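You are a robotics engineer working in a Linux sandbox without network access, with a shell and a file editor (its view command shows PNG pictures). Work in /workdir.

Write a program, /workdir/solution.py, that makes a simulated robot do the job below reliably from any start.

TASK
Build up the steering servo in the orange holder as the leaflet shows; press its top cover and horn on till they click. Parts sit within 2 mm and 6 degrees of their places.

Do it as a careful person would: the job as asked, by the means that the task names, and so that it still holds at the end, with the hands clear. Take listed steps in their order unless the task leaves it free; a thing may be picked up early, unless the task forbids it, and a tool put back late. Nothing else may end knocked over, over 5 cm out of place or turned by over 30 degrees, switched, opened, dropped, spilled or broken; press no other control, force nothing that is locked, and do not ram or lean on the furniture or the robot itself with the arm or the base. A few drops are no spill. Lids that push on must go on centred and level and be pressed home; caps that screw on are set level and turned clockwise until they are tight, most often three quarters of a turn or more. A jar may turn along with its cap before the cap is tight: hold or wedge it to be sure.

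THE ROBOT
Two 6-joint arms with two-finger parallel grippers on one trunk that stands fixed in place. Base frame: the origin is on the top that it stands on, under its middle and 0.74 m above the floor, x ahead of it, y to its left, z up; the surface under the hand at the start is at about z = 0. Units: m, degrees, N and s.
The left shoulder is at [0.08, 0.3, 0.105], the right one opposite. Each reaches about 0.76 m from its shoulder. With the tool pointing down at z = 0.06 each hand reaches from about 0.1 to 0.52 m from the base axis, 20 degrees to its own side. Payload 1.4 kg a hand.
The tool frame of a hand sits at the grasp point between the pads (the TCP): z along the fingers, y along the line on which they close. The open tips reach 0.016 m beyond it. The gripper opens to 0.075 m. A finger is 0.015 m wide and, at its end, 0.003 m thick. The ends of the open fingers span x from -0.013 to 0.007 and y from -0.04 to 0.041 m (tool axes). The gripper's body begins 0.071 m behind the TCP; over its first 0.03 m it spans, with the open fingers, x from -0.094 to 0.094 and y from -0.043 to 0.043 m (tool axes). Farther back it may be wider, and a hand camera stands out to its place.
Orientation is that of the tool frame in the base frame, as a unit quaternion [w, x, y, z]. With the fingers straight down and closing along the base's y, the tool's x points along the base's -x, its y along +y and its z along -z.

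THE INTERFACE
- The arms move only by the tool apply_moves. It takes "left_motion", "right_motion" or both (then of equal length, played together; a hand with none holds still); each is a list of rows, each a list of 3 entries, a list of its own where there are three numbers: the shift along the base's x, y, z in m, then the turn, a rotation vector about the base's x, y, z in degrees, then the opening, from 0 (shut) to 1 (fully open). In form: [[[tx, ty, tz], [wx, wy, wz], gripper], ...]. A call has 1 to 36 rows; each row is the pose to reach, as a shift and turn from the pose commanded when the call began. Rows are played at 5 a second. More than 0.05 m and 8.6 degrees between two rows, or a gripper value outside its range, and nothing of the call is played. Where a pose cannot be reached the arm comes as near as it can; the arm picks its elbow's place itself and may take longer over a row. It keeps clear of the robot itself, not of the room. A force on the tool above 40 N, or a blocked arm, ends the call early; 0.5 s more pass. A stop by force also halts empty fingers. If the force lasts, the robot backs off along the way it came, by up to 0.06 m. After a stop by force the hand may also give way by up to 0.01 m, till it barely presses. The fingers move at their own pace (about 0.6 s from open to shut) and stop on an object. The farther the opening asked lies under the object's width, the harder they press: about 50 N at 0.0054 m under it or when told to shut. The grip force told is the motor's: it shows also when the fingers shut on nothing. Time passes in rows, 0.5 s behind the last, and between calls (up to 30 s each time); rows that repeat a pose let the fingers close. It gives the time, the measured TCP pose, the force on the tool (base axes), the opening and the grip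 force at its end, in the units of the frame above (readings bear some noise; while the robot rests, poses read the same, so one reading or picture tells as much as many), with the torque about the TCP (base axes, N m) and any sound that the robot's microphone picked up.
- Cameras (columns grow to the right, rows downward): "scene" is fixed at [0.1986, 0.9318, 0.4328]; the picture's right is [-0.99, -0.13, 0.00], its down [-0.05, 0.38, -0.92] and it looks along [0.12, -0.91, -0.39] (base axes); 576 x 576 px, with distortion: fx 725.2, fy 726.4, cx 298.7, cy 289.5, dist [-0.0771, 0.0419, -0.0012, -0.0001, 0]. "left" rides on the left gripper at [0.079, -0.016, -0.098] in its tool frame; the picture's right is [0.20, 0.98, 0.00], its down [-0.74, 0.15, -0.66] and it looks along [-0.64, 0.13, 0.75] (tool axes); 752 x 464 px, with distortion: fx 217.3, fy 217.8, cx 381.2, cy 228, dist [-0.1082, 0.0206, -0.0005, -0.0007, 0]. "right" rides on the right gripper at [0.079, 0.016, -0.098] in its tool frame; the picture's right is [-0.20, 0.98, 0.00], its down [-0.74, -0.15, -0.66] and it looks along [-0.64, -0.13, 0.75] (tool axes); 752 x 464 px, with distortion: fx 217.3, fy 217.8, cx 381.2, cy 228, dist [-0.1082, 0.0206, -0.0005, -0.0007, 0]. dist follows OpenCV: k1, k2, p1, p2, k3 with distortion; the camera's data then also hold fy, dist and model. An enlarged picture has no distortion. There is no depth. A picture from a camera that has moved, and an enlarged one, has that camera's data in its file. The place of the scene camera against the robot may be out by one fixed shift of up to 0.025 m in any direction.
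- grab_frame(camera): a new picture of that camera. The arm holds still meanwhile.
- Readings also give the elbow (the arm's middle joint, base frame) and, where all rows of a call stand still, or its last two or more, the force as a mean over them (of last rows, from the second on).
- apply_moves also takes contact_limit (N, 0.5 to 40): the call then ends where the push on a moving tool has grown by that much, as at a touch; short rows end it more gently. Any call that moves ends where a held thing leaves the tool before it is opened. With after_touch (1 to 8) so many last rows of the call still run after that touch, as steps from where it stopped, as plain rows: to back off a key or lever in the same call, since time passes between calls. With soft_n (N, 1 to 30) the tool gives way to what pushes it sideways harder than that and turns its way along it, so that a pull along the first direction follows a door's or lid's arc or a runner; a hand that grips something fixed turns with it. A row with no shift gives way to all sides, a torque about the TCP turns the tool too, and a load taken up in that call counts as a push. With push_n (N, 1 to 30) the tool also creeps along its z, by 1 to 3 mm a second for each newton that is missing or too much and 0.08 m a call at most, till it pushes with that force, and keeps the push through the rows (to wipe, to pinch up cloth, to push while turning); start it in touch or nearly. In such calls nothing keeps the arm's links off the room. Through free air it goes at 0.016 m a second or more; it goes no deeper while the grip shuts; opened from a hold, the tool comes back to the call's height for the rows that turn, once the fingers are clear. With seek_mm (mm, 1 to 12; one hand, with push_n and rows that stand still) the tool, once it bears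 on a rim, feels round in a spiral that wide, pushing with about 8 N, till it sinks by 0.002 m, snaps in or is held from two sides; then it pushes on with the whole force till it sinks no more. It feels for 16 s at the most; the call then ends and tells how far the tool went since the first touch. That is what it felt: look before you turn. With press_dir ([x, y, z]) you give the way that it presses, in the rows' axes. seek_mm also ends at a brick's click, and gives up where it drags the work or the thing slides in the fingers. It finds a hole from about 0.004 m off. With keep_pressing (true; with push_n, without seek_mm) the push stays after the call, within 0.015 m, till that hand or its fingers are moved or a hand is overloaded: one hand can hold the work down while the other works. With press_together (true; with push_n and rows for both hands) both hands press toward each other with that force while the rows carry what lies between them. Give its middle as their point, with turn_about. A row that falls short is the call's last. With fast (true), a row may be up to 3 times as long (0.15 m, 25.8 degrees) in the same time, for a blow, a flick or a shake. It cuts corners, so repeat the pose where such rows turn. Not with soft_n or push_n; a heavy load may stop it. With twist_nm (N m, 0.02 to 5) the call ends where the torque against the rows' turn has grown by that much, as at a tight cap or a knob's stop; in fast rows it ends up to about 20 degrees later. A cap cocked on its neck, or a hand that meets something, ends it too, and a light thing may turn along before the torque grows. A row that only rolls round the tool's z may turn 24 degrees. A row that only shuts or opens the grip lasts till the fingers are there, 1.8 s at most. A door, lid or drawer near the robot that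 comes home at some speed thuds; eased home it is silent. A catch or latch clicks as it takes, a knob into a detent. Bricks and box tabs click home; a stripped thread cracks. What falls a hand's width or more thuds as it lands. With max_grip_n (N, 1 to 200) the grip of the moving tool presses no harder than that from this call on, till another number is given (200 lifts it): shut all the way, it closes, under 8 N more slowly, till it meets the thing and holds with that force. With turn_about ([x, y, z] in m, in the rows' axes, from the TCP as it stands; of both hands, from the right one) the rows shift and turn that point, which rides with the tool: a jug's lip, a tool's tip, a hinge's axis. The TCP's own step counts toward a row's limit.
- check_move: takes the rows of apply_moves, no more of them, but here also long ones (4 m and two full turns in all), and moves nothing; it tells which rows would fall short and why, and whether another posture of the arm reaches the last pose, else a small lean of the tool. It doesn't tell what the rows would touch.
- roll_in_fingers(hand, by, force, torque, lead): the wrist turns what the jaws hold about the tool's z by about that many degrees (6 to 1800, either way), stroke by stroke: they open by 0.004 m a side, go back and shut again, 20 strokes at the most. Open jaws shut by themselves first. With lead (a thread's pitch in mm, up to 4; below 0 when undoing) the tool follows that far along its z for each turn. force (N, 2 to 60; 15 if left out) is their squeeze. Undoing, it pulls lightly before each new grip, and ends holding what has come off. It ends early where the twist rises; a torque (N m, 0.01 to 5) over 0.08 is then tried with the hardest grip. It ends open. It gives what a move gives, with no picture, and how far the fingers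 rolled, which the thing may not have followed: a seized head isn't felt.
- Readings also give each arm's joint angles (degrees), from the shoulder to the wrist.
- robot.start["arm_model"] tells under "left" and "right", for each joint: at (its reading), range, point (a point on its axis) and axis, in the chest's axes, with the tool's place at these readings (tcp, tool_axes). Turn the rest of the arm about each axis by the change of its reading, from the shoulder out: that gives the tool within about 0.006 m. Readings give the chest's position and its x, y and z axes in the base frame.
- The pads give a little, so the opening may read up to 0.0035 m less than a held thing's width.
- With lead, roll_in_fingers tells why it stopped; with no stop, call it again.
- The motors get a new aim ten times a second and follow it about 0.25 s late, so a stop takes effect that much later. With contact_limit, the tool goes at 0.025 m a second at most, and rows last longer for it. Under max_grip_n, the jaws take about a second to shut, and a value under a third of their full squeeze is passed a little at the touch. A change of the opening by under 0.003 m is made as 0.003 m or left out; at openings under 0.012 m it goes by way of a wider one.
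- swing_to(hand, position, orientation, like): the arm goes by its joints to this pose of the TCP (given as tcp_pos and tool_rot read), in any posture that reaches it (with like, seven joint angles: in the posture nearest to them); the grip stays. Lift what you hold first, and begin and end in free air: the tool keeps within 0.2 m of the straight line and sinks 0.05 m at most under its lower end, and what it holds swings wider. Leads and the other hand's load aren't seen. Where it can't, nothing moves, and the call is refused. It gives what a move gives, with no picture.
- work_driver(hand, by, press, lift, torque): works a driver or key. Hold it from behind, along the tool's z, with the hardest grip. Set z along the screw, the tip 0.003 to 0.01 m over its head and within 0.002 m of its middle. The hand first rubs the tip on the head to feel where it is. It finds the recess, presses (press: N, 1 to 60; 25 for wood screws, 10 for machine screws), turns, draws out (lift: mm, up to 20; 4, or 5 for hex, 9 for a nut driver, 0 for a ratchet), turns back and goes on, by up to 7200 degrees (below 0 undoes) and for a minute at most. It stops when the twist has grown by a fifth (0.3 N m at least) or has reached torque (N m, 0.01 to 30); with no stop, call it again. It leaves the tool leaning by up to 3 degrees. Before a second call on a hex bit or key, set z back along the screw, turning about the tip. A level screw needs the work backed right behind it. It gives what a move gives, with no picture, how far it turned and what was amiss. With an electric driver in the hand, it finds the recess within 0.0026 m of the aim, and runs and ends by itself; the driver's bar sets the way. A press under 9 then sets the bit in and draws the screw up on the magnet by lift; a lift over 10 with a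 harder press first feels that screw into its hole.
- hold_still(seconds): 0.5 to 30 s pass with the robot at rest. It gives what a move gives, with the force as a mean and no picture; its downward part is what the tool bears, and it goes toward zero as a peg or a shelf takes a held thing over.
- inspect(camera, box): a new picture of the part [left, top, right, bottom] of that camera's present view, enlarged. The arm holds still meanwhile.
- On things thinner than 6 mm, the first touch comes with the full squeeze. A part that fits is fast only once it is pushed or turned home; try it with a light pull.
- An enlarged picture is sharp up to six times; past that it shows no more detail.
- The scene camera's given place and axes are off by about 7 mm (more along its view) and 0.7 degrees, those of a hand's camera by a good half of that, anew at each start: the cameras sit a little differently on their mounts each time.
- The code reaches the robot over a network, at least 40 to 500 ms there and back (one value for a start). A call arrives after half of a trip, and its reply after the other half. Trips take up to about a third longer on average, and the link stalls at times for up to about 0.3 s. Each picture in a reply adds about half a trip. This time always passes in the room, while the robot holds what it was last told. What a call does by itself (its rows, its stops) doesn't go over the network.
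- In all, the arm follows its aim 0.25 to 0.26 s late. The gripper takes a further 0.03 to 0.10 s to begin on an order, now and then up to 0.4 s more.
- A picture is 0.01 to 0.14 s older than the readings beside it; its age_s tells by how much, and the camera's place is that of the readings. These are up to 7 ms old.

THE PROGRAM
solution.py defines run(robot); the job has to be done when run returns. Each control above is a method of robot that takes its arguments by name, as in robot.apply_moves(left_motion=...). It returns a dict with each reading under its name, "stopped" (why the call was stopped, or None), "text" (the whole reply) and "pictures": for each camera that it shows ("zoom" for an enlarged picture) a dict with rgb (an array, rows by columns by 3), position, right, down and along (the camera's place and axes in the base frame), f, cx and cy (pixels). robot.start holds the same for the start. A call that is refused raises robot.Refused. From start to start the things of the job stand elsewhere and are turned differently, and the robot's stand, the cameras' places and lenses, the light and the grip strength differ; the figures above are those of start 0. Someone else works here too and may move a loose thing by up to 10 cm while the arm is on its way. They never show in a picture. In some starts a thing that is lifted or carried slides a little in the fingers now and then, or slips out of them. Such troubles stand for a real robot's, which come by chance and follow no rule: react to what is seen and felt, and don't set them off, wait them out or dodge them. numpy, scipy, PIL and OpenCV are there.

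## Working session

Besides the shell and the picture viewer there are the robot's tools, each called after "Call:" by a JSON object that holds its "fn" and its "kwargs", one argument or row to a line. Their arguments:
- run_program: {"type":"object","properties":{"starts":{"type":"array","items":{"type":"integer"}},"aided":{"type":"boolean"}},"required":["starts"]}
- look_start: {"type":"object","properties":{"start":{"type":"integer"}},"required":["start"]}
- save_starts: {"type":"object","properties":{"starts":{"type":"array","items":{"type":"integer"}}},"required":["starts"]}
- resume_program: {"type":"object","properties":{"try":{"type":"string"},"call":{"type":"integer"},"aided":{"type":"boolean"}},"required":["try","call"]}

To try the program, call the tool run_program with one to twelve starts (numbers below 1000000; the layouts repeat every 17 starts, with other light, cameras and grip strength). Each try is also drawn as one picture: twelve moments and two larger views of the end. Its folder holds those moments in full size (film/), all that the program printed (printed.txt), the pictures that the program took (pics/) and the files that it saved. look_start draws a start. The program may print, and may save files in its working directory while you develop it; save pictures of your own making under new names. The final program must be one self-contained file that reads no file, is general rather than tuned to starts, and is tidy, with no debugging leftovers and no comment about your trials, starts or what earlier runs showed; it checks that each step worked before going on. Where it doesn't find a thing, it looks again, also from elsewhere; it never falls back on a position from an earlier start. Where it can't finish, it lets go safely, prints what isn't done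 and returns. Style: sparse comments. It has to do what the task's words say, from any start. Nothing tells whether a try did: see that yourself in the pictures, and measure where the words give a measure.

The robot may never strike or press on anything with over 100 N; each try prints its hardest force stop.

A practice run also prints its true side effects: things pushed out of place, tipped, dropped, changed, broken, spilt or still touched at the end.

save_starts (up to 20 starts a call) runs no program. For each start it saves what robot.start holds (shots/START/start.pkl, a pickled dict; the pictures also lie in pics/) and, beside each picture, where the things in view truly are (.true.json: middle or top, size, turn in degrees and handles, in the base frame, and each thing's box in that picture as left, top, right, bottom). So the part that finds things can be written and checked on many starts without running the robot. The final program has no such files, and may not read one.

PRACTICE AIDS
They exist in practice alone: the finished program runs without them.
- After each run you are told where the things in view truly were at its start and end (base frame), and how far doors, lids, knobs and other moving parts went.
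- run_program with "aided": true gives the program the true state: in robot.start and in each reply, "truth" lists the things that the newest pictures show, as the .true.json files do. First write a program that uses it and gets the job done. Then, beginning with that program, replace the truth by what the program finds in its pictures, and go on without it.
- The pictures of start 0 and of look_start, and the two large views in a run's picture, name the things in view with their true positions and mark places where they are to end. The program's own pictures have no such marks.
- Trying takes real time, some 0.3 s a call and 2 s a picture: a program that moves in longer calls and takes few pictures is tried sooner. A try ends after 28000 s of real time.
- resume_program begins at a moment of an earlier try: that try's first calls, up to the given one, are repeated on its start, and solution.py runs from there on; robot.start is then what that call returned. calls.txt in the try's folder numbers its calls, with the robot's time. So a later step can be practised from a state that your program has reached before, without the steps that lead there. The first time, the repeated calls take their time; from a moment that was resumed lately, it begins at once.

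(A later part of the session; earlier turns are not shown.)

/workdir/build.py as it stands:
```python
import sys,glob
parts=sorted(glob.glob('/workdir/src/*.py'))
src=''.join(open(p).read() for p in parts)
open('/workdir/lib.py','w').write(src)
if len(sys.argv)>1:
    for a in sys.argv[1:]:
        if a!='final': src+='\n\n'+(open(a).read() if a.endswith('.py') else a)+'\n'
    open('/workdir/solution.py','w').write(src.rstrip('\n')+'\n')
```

Call:
{"fn": "run_program", "kwargs": {
  "starts": [0,7,11]
}}

```text
start 0: the program ran to its end; ended at 190 s after 240 calls; force stops 0; side effects: none; picture: runs/052_start0/film.png
truly, at the start (base frame, m): servo case middle [0.268, -0.006, 0.03], turned 123.0 degrees; servo gear middle [0.356, 0.273, 0.024], turned -123.0 degrees; servo gear middle [0.413, 0.36, 0.025], turned -123.0 degrees; servo gear middle [0.457, 0.331, 0.025], turned -123.0 degrees; output gear middle [0.385, 0.317, 0.034], turned -123.0 degrees; ball bearing middle [0.428, 0.288, 0.023], turned -123.0 degrees; dust seal middle [0.399, 0.245, 0.022], turned -123.0 degrees; servo top cover middle [0.221, -0.107, 0.015], turned 56.0 degrees; servo horn middle [0.324, 0.209, 0.006], turned -69.0 degrees; peg block middle [0.406, 0.302, 0.013], turned -123.0 degrees; notebook middle [0.191, -0.438, 0.007], turned -143.0 degrees; leaflet middle [0.562, 0.001, 0.133], turned -126.0 degrees
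truly, at the end (base frame, m): servo case middle [0.268, -0.006, 0.03], turned 123.0 degrees; servo gear middle [0.356, 0.273, 0.024], turned -124.0 degrees; servo gear middle [0.413, 0.36, 0.025], turned -123.0 degrees; servo gear middle [0.457, 0.331, 0.025], turned -123.0 degrees; output gear middle [0.385, 0.317, 0.034], turned -123.0 degrees; ball bearing middle [0.428, 0.288, 0.023], turned -123.0 degrees; dust seal middle [0.363, 0.576, 0.002], turned -22.0 degrees; servo top cover middle [0.221, -0.107, 0.015], turned 56.0 degrees; servo horn middle [0.324, 0.209, 0.006], turned -69.0 degrees; notebook middle [0.191, -0.438, 0.007], turned -143.0 degrees; peg block middle [0.406, 0.302, 0.013], turned -123.0 degrees
chase dust seal True
found dust seal (348.7,582.0,0.0 yaw -0.3 tilt 0.0)

start 7: the program ran to its end; ended at 199 s after 237 calls; force stops 0; side effects: none; picture: runs/052_start7/film.png
truly, at the start (base frame, m): servo case middle [0.125, 0.073, 0.03], turned -23.0 degrees; servo gear middle [0.417, 0.356, 0.024], turned -155.0 degrees; servo gear middle [0.511, 0.4, 0.025], turned -155.0 degrees; servo gear middle [0.534, 0.353, 0.025], turned -155.0 degrees; output gear middle [0.464, 0.378, 0.034], turned -155.0 degrees; ball bearing middle [0.486, 0.331, 0.023], turned -155.0 degrees; dust seal middle [0.439, 0.309, 0.022], turned -155.0 degrees; servo top cover middle [0.285, 0.264, 0.015], turned 10.0 degrees; servo horn middle [0.283, 0.143, 0.006], turned -164.0 degrees; peg block middle [0.475, 0.355, 0.013], turned -155.0 degrees; notebook middle [0.226, -0.403, 0.007], turned -143.0 degrees; leaflet middle [0.5, 0.014, 0.133], turned -117.0 degrees
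truly, at the end (base frame, m): servo case middle [0.125, 0.073, 0.03], turned -23.0 degrees; servo gear middle [0.417, 0.356, 0.024], turned -155.0 degrees; servo gear middle [0.511, 0.4, 0.025], turned -155.0 degrees; servo gear middle [0.534, 0.353, 0.025], turned -155.0 degrees; output gear middle [0.464, 0.378, 0.034], turned -155.0 degrees; ball bearing middle [0.486, 0.331, 0.023], turned -155.0 degrees; dust seal middle [0.343, 0.577, 0.002], turned 19.0 degrees; servo top cover middle [0.285, 0.264, 0.015], turned 10.0 degrees; servo horn middle [0.283, 0.143, 0.006], turned -164.0 degrees; notebook middle [0.226, -0.403, 0.007], turned -143.0 degrees; peg block middle [0.475, 0.355, 0.013], turned -155.0 degrees
chase dust seal True
found dust seal (339.5,579.1,0.0 yaw 0.0 tilt 0.0)

start 11: the program ran to its end; ended at 178 s after 269 calls; force stops 0; side effects: none; picture: runs/052_start11/film.png
truly, at the start (base frame, m): servo case middle [0.194, 0.109, 0.03], turned -138.0 degrees; servo gear middle [0.393, 0.262, 0.024], turned -170.0 degrees; servo gear middle [0.495, 0.281, 0.025], turned -170.0 degrees; servo gear middle [0.504, 0.229, 0.025], turned -170.0 degrees; output gear middle [0.444, 0.271, 0.034], turned -170.0 degrees; ball bearing middle [0.453, 0.22, 0.023], turned -170.0 degrees; dust seal middle [0.402, 0.211, 0.022], turned -170.0 degrees; servo top cover middle [0.226, 0.024, 0.015], turned 118.0 degrees; servo horn middle [0.093, 0.0, 0.006], turned -55.0 degrees; peg block middle [0.448, 0.246, 0.013], turned -170.0 degrees; notebook middle [0.191, -0.438, 0.007], turned -143.0 degrees; leaflet middle [0.516, -0.032, 0.133], turned -134.0 degrees
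truly, at the end (base frame, m): servo case middle [0.194, 0.109, 0.03], turned -138.0 degrees; servo gear middle [0.393, 0.262, 0.024], turned -170.0 degrees; servo gear middle [0.495, 0.281, 0.025], turned -170.0 degrees; servo gear middle [0.504, 0.229, 0.025], turned -170.0 degrees; output gear middle [0.444, 0.271, 0.034], turned -170.0 degrees; ball bearing middle [0.453, 0.22, 0.023], turned -170.0 degrees; dust seal middle [0.347, 0.584, 0.002], turned 18.0 degrees; servo top cover middle [0.226, 0.024, 0.015], turned 118.0 degrees; servo horn middle [0.093, 0.0, 0.006], turned -55.0 degrees; notebook middle [0.191, -0.438, 0.007], turned -143.0 degrees; peg block middle [0.448, 0.246, 0.013], turned -170.0 degrees; leaflet middle [0.516, -0.032, 0.133], turned -134.0 degrees
chase dust seal True
found dust seal (362.7,580.1,0.0 yaw 0.2 tilt 0.0)
```

```bash
cd /workdir && python3 build.py final && cp solution.py final_v6.py && rm -rf src_v7 && cp -r src src_v7 && diff final_v5.py final_v6.py | grep '^>' ; awk 'length>140' solution.py | wc -l
```

```text
>         vivid = s > cv2.medianBlur(np.uint8(255 * s), 21) / 255 + 0.1
>         maps = dict(mat=mat, other=~mat | vivid, pale=~mat & (s < 0.22) & (v > 1.3), grey=~mat & (s < 0.3) & (v > 0.6),
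>         self.pose, self.last, self.pegged, self.tint = None, None, False, None
>     def tinged(self, fit):
>         """Whether the top has its tint, if it has a steady one, where its outlines were fitted."""
>         if self.tint is None:
>             return True
>         uv = fit.shot.project(fit.T, self.paint[0][0])
>         tints = sample(fit.shot.ch, uv[None])[0, fit.shot.shows(uv), 1:]
>         return len(tints) > 0 and norm(np.median(tints, 0) - self.tint) < 0.16
> 
>     rough: its outlines from any side; rests: the tilts at which it lies still; give: how far a light grip squashes it;
>     tint: the red-green and green-blue of its top.
>                  peg=None, leeway=0, period=360, clicks=False, give=0, tint=None):
>         self.boxy, self.pegged, self.tint, self.held, self.tried = period == 360, peg is not None, tint, None, []
>         make_gear('white gear', 'pale', (1, 1, 0), 39, 11, 4, 9, 1.72, 5.6, peg=(52, -26), seat=(MIDDLE_PIN, DECK), tint=(0, 0)),
>         make_gear('output gear', 'grey', (1, 3, -1.5), 39, 11, 5, 27, 1.08, 5.2, peg=(0, -26), seat=(OUTPUT_PIN, DECK + 13.5), tint=(0, 0)),
>         make_ring('dust seal', seal, 4, 'green', 13, height=1.2, force=12, peg=(52, 26), seat=(OUTPUT_PIN, DECK + 29), give=3,
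>                   tint=(-0.26, 0.19)),
>     def patches(self, marks):
>         """Spots where a patch with the colour and size of a mark lies, each with the mark's place on its thing."""
>         for colour, mark, size in marks:
>         found = [agreement([self], thing, p + near, yaws, mark) for p, mark in self.patches(thing.marks)]
>         return fit if whole and fit.quality > 0.55 and fit.count >= 25 and lean < 2 + 2 * slant and thing.tinged(fit) else None
>         if norm(across[:2]) > 2 or not -4.5 < across[2] < 2.5 or miss[2] > 1.5 + 100 / part.size:
>     def comb(self, arm, part, near, count):
>         """Looks near a point for a lost part: on its seat, on its peg and at so many of the spots where the mat is hidden."""
>         self.orient(arm, near)
>         if not part.clicks and norm(self.seat(part)[:2, 3] - near[:2]) < 40 and self.seated(arm, part, self.seat(part)):
>         if part.peg and norm(self.home(part)[:2, 3] - near[:2]) < 40 and self.sight(arm, part, self.home(part), 4, part.turns, NEAR):
>         view, spots = View(arm), near + sorted(grid(range(-280, 281, 28), range(-280, 281, 28), [0]), key=norm)
>     def chase(self, part, views):
>         """Looks for a part wherever these views show something unknown, of about its size, alone on the mat."""
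>         spots = []
>         for view in views:
>             for p, _ in view.patches([('other', part.middle, part.size)]):
>                 known = self.screened(view, p) or any(thing.distance(p[None]) < 25 for thing in self.things)
>                 alone = view.cover(p[None], ring(part.size + 12, 0))[0] < 0.05
>                 if alone and not known and all(norm(p - other) > 50 for other in spots):
>                     spots.append(p)
>         spots.sort(key=lambda p: norm(p - part.last))
>         return any(self.comb(arm, part, p, 50) for p in spots[:5] for arm in self.lookouts(p, [0]))
> 
>         """Looks for those that are missing, round where they were and then all over the bench."""
>                     if self.comb(arm, thing, thing.last, count) if thing in self.parts else self.spot(View(arm), thing):
>         missing, seen = [thing for thing in things if thing.pose is None], []
>             seen.append(view)
>         missing = [thing for thing in missing if thing.last is None or thing not in self.parts or not self.chase(thing, seen)]
0
```

Call:
{"fn": "run_program", "kwargs": {
  "starts": [100,102,103,110,112,113,125,162,140,152]
}}

```text
start 100: the program ran to its end; ended at 505 s after 353 calls; force stops 0; side effects: none; picture: runs/053_start100/film.png
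truly, at the start (base frame, m): servo case middle [0.219, 0.034, 0.03], turned -107.0 degrees; servo gear middle [0.408, 0.227, 0.024], turned -101.0 degrees; servo gear middle [0.427, 0.329, 0.025], turned -101.0 degrees; servo gear middle [0.478, 0.32, 0.025], turned -101.0 degrees; output gear middle [0.418, 0.278, 0.034], turned -101.0 degrees; ball bearing middle [0.469, 0.269, 0.023], turned -101.0 degrees; dust seal middle [0.459, 0.218, 0.022], turned -101.0 degrees; servo top cover middle [0.171, 0.088, 0.015], turned 34.0 degrees; servo horn middle [0.177, -0.143, 0.006], turned 24.0 degrees; peg block middle [0.443, 0.273, 0.013], turned -101.0 degrees; notebook middle [0.191, -0.438, 0.007], turned -143.0 degrees; leaflet middle [0.495, -0.102, 0.133], turned -133.0 degrees
truly, at the end (base frame, m): servo case middle [0.318, 0.099, 0.036], turned -135.0 degrees; servo gear middle [0.319, 0.1, 0.048], turned -177.0 degrees; output gear middle [0.307, 0.088, 0.071], turned 84.0 degrees; ball bearing middle [0.307, 0.087, 0.067], turned 117.0 degrees; dust seal middle [0.307, 0.088, 0.075], turned 120.0 degrees; servo top cover middle [0.318, 0.099, 0.059], turned -134.0 degrees; servo horn middle [0.307, 0.088, 0.082], turned -90.0 degrees; notebook middle [0.191, -0.438, 0.007], turned -143.0 degrees; peg block middle [0.443, 0.273, 0.013], turned -101.0 degrees; leaflet middle [0.495, -0.102, 0.133], turned -133.0 degrees
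The servo is built.

start 102: the program ran to its end; ended at 590 s after 395 calls; force stops 0; side effects: none; picture: runs/053_start102/film.png
truly, at the start (base frame, m): servo case middle [0.268, -0.006, 0.03], turned 123.0 degrees; servo gear middle [0.356, 0.273, 0.024], turned -123.0 degrees; servo gear middle [0.413, 0.36, 0.025], turned -123.0 degrees; servo gear middle [0.457, 0.331, 0.025], turned -123.0 degrees; output gear middle [0.385, 0.317, 0.034], turned -123.0 degrees; ball bearing middle [0.428, 0.288, 0.023], turned -123.0 degrees; dust seal middle [0.399, 0.245, 0.022], turned -123.0 degrees; servo top cover middle [0.221, -0.107, 0.015], turned 56.0 degrees; servo horn middle [0.324, 0.209, 0.006], turned -69.0 degrees; peg block middle [0.406, 0.302, 0.013], turned -123.0 degrees; notebook middle [0.191, -0.438, 0.007], turned -143.0 degrees; leaflet middle [0.562, 0.001, 0.133], turned -126.0 degrees
truly, at the end (base frame, m): servo case middle [0.319, 0.099, 0.036], turned -135.0 degrees; servo gear middle [0.319, 0.099, 0.048], turned 123.0 degrees; output gear middle [0.307, 0.087, 0.071], turned 83.0 degrees; dust seal middle [0.307, 0.087, 0.075], turned 94.0 degrees; servo top cover middle [0.319, 0.099, 0.059], turned -135.0 degrees; servo horn middle [0.307, 0.087, 0.082], turned 134.0 degrees; notebook middle [0.191, -0.438, 0.007], turned -143.0 degrees; peg block middle [0.406, 0.302, 0.013], turned -123.0 degrees
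the top cover is not where it was
The servo is built.

start 103: the program ran to its end; ended at 511 s after 367 calls; force stops 0; side effects: none; picture: runs/053_start103/film.png
truly, at the start (base frame, m): servo case middle [0.358, 0.303, 0.03], turned 70.0 degrees; servo gear middle [0.451, 0.209, 0.024], turned -109.0 degrees; servo gear middle [0.485, 0.307, 0.025], turned -109.0 degrees; servo gear middle [0.534, 0.29, 0.025], turned -109.0 degrees; output gear middle [0.468, 0.258, 0.034], turned -109.0 degrees; ball bearing middle [0.517, 0.241, 0.023], turned -109.0 degrees; dust seal middle [0.5, 0.192, 0.022], turned -109.0 degrees; servo top cover middle [0.178, 0.117, 0.015], turned -44.0 degrees; servo horn middle [0.464, 0.093, 0.006], turned -31.0 degrees; peg block middle [0.492, 0.25, 0.013], turned -109.0 degrees; notebook middle [0.191, -0.438, 0.007], turned -143.0 degrees; leaflet middle [0.496, -0.098, 0.133], turned -132.0 degrees
truly, at the end (base frame, m): servo case middle [0.318, 0.099, 0.036], turned -135.0 degrees; servo gear middle [0.319, 0.099, 0.048], turned 128.0 degrees; servo gear middle [0.307, 0.087, 0.053], turned 129.0 degrees; servo gear middle [0.319, 0.099, 0.058], turned 25.0 degrees; output gear middle [0.307, 0.087, 0.071], turned 148.0 degrees; ball bearing middle [0.307, 0.087, 0.067], turned 58.0 degrees; dust seal middle [0.307, 0.087, 0.075], turned 64.0 degrees; servo top cover middle [0.318, 0.099, 0.059], turned -135.0 degrees; servo horn middle [0.307, 0.087, 0.082], turned 135.0 degrees; notebook middle [0.191, -0.438, 0.007], turned -143.0 degrees; peg block middle [0.493, 0.25, 0.013], turned -109.0 degrees; leaflet middle [0.496, -0.098, 0.133], turned -132.0 degrees
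The servo is built.

start 110: the program ran to its end; ended at 442 s after 359 calls; force stops 0; side effects: none; picture: runs/053_start110/film.png
truly, at the start (base frame, m): servo case middle [0.208, -0.164, 0.03], turned -57.0 degrees; servo gear middle [0.29, 0.295, 0.024], turned -116.0 degrees; servo gear middle [0.335, 0.389, 0.025], turned -116.0 degrees; servo gear middle [0.382, 0.366, 0.025], turned -116.0 degrees; output gear middle [0.312, 0.342, 0.034], turned -116.0 degrees; ball bearing middle [0.359, 0.319, 0.023], turned -116.0 degrees; dust seal middle [0.336, 0.272, 0.022], turned -116.0 degrees; servo top cover middle [0.199, 0.052, 0.015], turned -50.0 degrees; servo horn middle [0.122, -0.047, 0.006], turned -65.0 degrees; peg block middle [0.336, 0.33, 0.013], turned -116.0 degrees; leaflet middle [0.548, 0.182, 0.133], turned -95.0 degrees; notebook middle [0.595, -0.325, 0.007], turned -98.0 degrees; parts bin middle [0.605, 0.615, 0.063], turned -86.0 degrees
truly, at the end (base frame, m): servo case middle [0.305, 0.145, 0.036], turned -90.0 degrees; servo gear middle [0.306, 0.146, 0.048], turned 157.0 degrees; servo gear middle [0.306, 0.129, 0.053], turned 105.0 degrees; output gear middle [0.306, 0.129, 0.071], turned 131.0 degrees; servo top cover middle [0.305, 0.145, 0.059], turned -90.0 degrees; servo horn middle [0.306, 0.129, 0.082], turned -91.0 degrees; peg block middle [0.336, 0.33, 0.013], turned -116.0 degrees; leaflet middle [0.548, 0.182, 0.133], turned -95.0 degrees; notebook middle [0.595, -0.325, 0.007], turned -98.0 degrees
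The servo is built.

start 112: the program ran to its end; ended at 671 s after 403 calls; force stops 0; side effects: none; picture: runs/053_start112/film.png
truly, at the start (base frame, m): servo case middle [0.241, 0.071, 0.03], turned -163.0 degrees; servo gear middle [0.339, 0.37, 0.024], turned -155.0 degrees; servo gear middle [0.434, 0.413, 0.025], turned -155.0 degrees; servo gear middle [0.456, 0.366, 0.025], turned -155.0 degrees; output gear middle [0.387, 0.392, 0.034], turned -155.0 degrees; ball bearing middle [0.408, 0.344, 0.023], turned -155.0 degrees; dust seal middle [0.361, 0.323, 0.022], turned -155.0 degrees; servo top cover middle [0.311, -0.068, 0.015], turned -10.0 degrees; servo horn middle [0.139, 0.055, 0.006], turned -147.0 degrees; peg block middle [0.398, 0.368, 0.013], turned -155.0 degrees; notebook middle [0.262, -0.368, 0.007], turned -143.0 degrees; leaflet middle [0.596, 0.083, 0.133], turned -115.0 degrees
truly, at the end (base frame, m): servo case middle [0.389, 0.169, 0.036], turned -135.0 degrees; servo gear middle [0.39, 0.17, 0.048], turned -67.0 degrees; servo gear middle [0.39, 0.17, 0.058], turned -137.0 degrees; output gear middle [0.377, 0.158, 0.071], turned 21.0 degrees; dust seal middle [0.377, 0.158, 0.075], turned 17.0 degrees; servo top cover middle [0.389, 0.169, 0.059], turned -135.0 degrees; servo horn middle [0.377, 0.158, 0.082], turned 179.0 degrees; notebook middle [0.262, -0.368, 0.007], turned -143.0 degrees; peg block middle [0.397, 0.368, 0.013], turned -155.0 degrees
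the top cover is not where it was
The servo is built.

start 113: the program ran to its end; ended at 650 s after 415 calls; force stops 0; side effects: none; picture: runs/053_start113/film.png
truly, at the start (base frame, m): servo case middle [0.194, 0.109, 0.03], turned -138.0 degrees; servo gear middle [0.393, 0.262, 0.024], turned -170.0 degrees; servo gear middle [0.495, 0.281, 0.025], turned -170.0 degrees; servo gear middle [0.504, 0.229, 0.025], turned -170.0 degrees; output gear middle [0.444, 0.271, 0.034], turned -170.0 degrees; ball bearing middle [0.453, 0.22, 0.023], turned -170.0 degrees; dust seal middle [0.402, 0.211, 0.022], turned -170.0 degrees; servo top cover middle [0.226, 0.024, 0.015], turned 118.0 degrees; servo horn middle [0.093, 0.0, 0.006], turned -55.0 degrees; peg block middle [0.448, 0.246, 0.013], turned -170.0 degrees; notebook middle [0.191, -0.438, 0.007], turned -143.0 degrees; leaflet middle [0.516, -0.032, 0.133], turned -134.0 degrees
truly, at the end (base frame, m): servo case middle [0.318, 0.099, 0.036], turned -135.0 degrees; servo gear middle [0.307, 0.088, 0.053], turned -18.0 degrees; servo gear middle [0.319, 0.1, 0.058], turned -26.0 degrees; output gear middle [0.306, 0.088, 0.071], turned 55.0 degrees; ball bearing middle [0.307, 0.088, 0.067], turned 65.0 degrees; dust seal middle [0.307, 0.088, 0.075], turned 39.0 degrees; servo top cover middle [0.318, 0.099, 0.059], turned -136.0 degrees; servo horn middle [0.306, 0.088, 0.082], turned 90.0 degrees; notebook middle [0.191, -0.438, 0.007], turned -143.0 degrees; peg block middle [0.448, 0.246, 0.013], turned -170.0 degrees; leaflet middle [0.516, -0.032, 0.133], turned -134.0 degrees
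The servo is built.

start 125: the program ran to its end; ended at 701 s after 602 calls; force stops 0; side effects: none; picture: runs/053_start125/film.png
truly, at the start (base frame, m): servo case middle [0.129, -0.008, 0.03], turned -47.0 degrees; servo gear middle [0.523, 0.288, 0.024], turned -99.0 degrees; servo gear middle [0.539, 0.391, 0.025], turned -99.0 degrees; servo gear middle [0.591, 0.383, 0.025], turned -99.0 degrees; output gear middle [0.531, 0.34, 0.034], turned -99.0 degrees; ball bearing middle [0.583, 0.332, 0.023], turned -99.0 degrees; dust seal middle [0.575, 0.28, 0.022], turned -99.0 degrees; servo top cover middle [0.418, 0.073, 0.015], turned 28.0 degrees; servo horn middle [0.273, -0.001, 0.006], turned 103.0 degrees; notebook middle [0.262, -0.368, 0.007], turned -143.0 degrees; leaflet middle [0.501, -0.047, 0.133], turned -134.0 degrees
truly, at the end (base frame, m): servo case middle [0.389, 0.169, 0.036], turned -135.0 degrees; output gear middle [0.377, 0.158, 0.071], turned 17.0 degrees; dust seal middle [0.377, 0.158, 0.075], turned 121.0 degrees; servo top cover middle [0.389, 0.169, 0.059], turned -135.0 degrees; servo horn middle [0.377, 0.158, 0.082], turned 0.0 degrees; notebook middle [0.262, -0.368, 0.007], turned -143.0 degrees; peg block middle [0.557, 0.336, 0.013], turned -99.0 degrees; leaflet middle [0.501, -0.047, 0.133], turned -134.0 degrees
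cannot get the fingers round the black gear
the dust seal is not down on its seat
The servo is built.

start 162: the program ran to its end; ended at 486 s after 385 calls; force stops 0; side effects: none; picture: runs/053_start162/film.png
truly, at the start (base frame, m): servo case middle [0.201, 0.176, 0.03], turned -179.0 degrees; servo gear middle [0.502, 0.33, 0.024], turned -154.0 degrees; servo gear middle [0.596, 0.375, 0.025], turned -154.0 degrees; servo gear middle [0.618, 0.328, 0.025], turned -154.0 degrees; output gear middle [0.549, 0.352, 0.034], turned -154.0 degrees; ball bearing middle [0.571, 0.305, 0.023], turned -154.0 degrees; dust seal middle [0.525, 0.283, 0.022], turned -154.0 degrees; servo top cover middle [0.254, -0.1, 0.015], turned 72.0 degrees; servo horn middle [0.35, 0.073, 0.006], turned 66.0 degrees; notebook middle [0.262, -0.368, 0.007], turned -143.0 degrees; leaflet middle [0.635, 0.088, 0.133], turned -132.0 degrees
truly, at the end (base frame, m): servo case middle [0.389, 0.17, 0.036], turned -135.0 degrees; servo gear middle [0.39, 0.17, 0.048], turned -25.0 degrees; servo gear middle [0.378, 0.158, 0.053], turned -148.0 degrees; servo gear middle [0.39, 0.17, 0.058], turned -128.0 degrees; output gear middle [0.378, 0.158, 0.071], turned 79.0 degrees; ball bearing middle [0.378, 0.158, 0.067], turned -112.0 degrees; dust seal middle [0.378, 0.158, 0.075], turned 137.0 degrees; servo top cover middle [0.389, 0.17, 0.059], turned -135.0 degrees; servo horn middle [0.378, 0.158, 0.082], turned 45.0 degrees; notebook middle [0.262, -0.368, 0.007], turned -143.0 degrees; peg block middle [0.56, 0.329, 0.013], turned -154.0 degrees
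The servo is built.

start 140: the program ran to its end; ended at 485 s after 389 calls; force stops 0; side effects: none; picture: runs/053_start140/film.png
truly, at the start (base frame, m): servo case middle [0.207, 0.192, 0.03], turned 15.0 degrees; servo gear middle [0.458, 0.299, 0.024], turned -144.0 degrees; servo gear middle [0.542, 0.36, 0.025], turned -144.0 degrees; servo gear middle [0.573, 0.318, 0.025], turned -144.0 degrees; output gear middle [0.5, 0.33, 0.034], turned -144.0 degrees; ball bearing middle [0.531, 0.288, 0.023], turned -144.0 degrees; dust seal middle [0.489, 0.257, 0.022], turned -144.0 degrees; servo top cover middle [0.172, -0.079, 0.015], turned 51.0 degrees; servo horn middle [0.298, 0.036, 0.006], turned 21.0 degrees; peg block middle [0.515, 0.309, 0.013], turned -144.0 degrees; notebook middle [0.226, -0.403, 0.007], turned -143.0 degrees; leaflet middle [0.543, 0.045, 0.133], turned -126.0 degrees
truly, at the end (base frame, m): servo case middle [0.354, 0.134, 0.036], turned -135.0 degrees; servo gear middle [0.355, 0.135, 0.048], turned 131.0 degrees; servo gear middle [0.343, 0.123, 0.053], turned 91.0 degrees; servo gear middle [0.354, 0.135, 0.058], turned 93.0 degrees; output gear middle [0.342, 0.123, 0.071], turned 153.0 degrees; ball bearing middle [0.342, 0.123, 0.067], turned -103.0 degrees; dust seal middle [0.342, 0.123, 0.075], turned -9.0 degrees; servo top cover middle [0.354, 0.134, 0.059], turned -136.0 degrees; servo horn middle [0.342, 0.123, 0.082], turned 90.0 degrees; notebook middle [0.226, -0.403, 0.007], turned -143.0 degrees; peg block middle [0.515, 0.309, 0.013], turned -144.0 degrees; leaflet middle [0.543, 0.045, 0.133], turned -126.0 degrees
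The servo is built.

start 152: the program ran to its end; ended at 479 s after 381 calls; force stops 0; side effects: none; picture: runs/053_start152/film.png
truly, at the start (base frame, m): servo case middle [0.203, 0.141, 0.03], turned 75.0 degrees; servo gear middle [0.331, 0.178, 0.024], turned -127.0 degrees; servo gear middle [0.394, 0.261, 0.025], turned -127.0 degrees; servo gear middle [0.435, 0.229, 0.025], turned -127.0 degrees; output gear middle [0.362, 0.219, 0.034], turned -127.0 degrees; ball bearing middle [0.404, 0.188, 0.023], turned -127.0 degrees; dust seal middle [0.372, 0.147, 0.022], turned -127.0 degrees; servo top cover middle [0.153, -0.072, 0.015], turned -144.0 degrees; servo horn middle [0.274, -0.25, 0.006], turned 157.0 degrees; peg block middle [0.383, 0.204, 0.013], turned -127.0 degrees; leaflet middle [0.472, -0.025, 0.133], turned -143.0 degrees; notebook middle [0.12, -0.509, 0.007], turned -143.0 degrees; parts bin middle [0.792, 0.148, 0.063], turned -131.0 degrees
truly, at the end (base frame, m): servo case middle [0.247, 0.028, 0.036], turned -135.0 degrees; servo gear middle [0.248, 0.029, 0.048], turned 124.0 degrees; servo gear middle [0.236, 0.017, 0.053], turned 120.0 degrees; output gear middle [0.236, 0.017, 0.071], turned 114.0 degrees; servo top cover middle [0.247, 0.028, 0.059], turned -135.0 degrees; servo horn middle [0.236, 0.017, 0.082], turned 0.0 degrees; peg block middle [0.383, 0.204, 0.013], turned -128.0 degrees; notebook middle [0.12, -0.509, 0.007], turned -143.0 degrees; leaflet middle [0.472, -0.025, 0.133], turned -143.0 degrees
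The servo is built.
```

```bash
cd /workdir && cmp solution.py final_v6.py && echo same && wc solution.py && ls && ls tries 2>/dev/null | tail -15
```

```text
same
 1635 11131 83794 solution.py
b1.py
b10.py
b11.py
b12.py
b13.py
b14.py
b2.py
b3.py
b4.py
b5.py
b6.py
b7.py
b8.py
b9.py
blockT.pkl
build.py
c1.py
c2.py
c3.py
chk.py
cv.py
dd.py
dev.py
ed.py
ev.py
explib.py
final_v1.py
final_v2.py
final_v3.py
final_v4.py
final_v5.py
final_v6.py
fp.pkl
fp.py
fp2.py
fp3.py
gaps.py
gearviews.pkl
k1.py
k2.py
k3.py
kin.py
lf.py
lf2.py
lf3.py
lf4.py
lf5.py
lf6.py
lf7.py
lib.py
lift.py
m1.py
mkexp.py
obs.pkl
pics
probe.pkl
reach.py
rec.py
rg.py
runs
s0.py
s1.py
s2.py
s3.py
s4.py
sb.pkl
sb.py
sb2.py
sb3.py
shots
solution.py
src
src_v1
src_v2
src_v3
src_v4
src_v5
src_v6
src_v7
st.py
start0
sv.py
t1.py
t2.py
t3.py
t4.py
t5.py
t6.py
t7.py
t8.py
t9.py
tr.py
util.py
v.py
vis.py
x
```

```bash
cd /workdir && cat k1.py && cat chk.py
```

```text
from dev import *
import sys
def pic(f,t,n=250):
    im=np.array(Image.open(f).convert('RGB'));return label(fitsize((255*(im/255.)**.7).astype(np.uint8),n),t+' '+f.split('/')[-1][:4])
d=sys.argv[1];fs=sorted(glob.glob(f'runs/{d}/pics/*.png'),key=lambda f:int(f.split('/')[-1].split('_')[0]))
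N=lambda f:int(f.split('/')[-1].split('_')[0])
a,b,st=map(int,sys.argv[2:5])
sel=[f for f in fs if a<=N(f)<=b][::st][:36]
sheet([pic(f,'') for f in sel],sys.argv[5],6,1)
from dev import *
ims=[]
def pic(f,t,n=250):
    im=np.array(Image.open(f).convert('RGB'));return label(fitsize((255*(im/255.)**.7).astype(np.uint8),n),t+' '+f.split('/')[-1][:3])
for s in (78,80,81,83,85,89,96,99):
    d=f'045_start{s}';fs=sorted(glob.glob(f'runs/{d}/pics/*_zoom.png'));st=[]
    for f in fs:
        im=cv2.imread(f);h,sa,v=cv2.split(cv2.cvtColor(cv2.resize(im,None,fx=.25,fy=.25),cv2.COLOR_BGR2HSV))
        j=json.load(open(f[:-4]+'.json'))
        st.append(((((h<6)|(h>172))&(sa>130)&(v>40)).mean(),((h>15)&(h<30)&(sa>110)&(v>40)).mean(),j['f'],*j['position']))
    st=np.array(st)
    a=[i for i in range(len(fs)-1) if st[i,0]>.015 and st[i,2]>1150 and norm(st[i+1,3:]-st[i,3:])>.04]
    print(s,[fs[i][-12:-9] for i in a])
    ims+=[pic(fs[i],str(s)) for i in (a[:6]+a[-1:]*6)[:6]]
sheet(ims,'a',6,1)
fs=sorted(glob.glob('runs/045_start81/pics/*.png'))
fs=[f for f in fs if 258<=int(f.split('/')[-1][:3])<=300]
sheet([pic(f,'81') for f in fs[:24]],'b',6,1)
```

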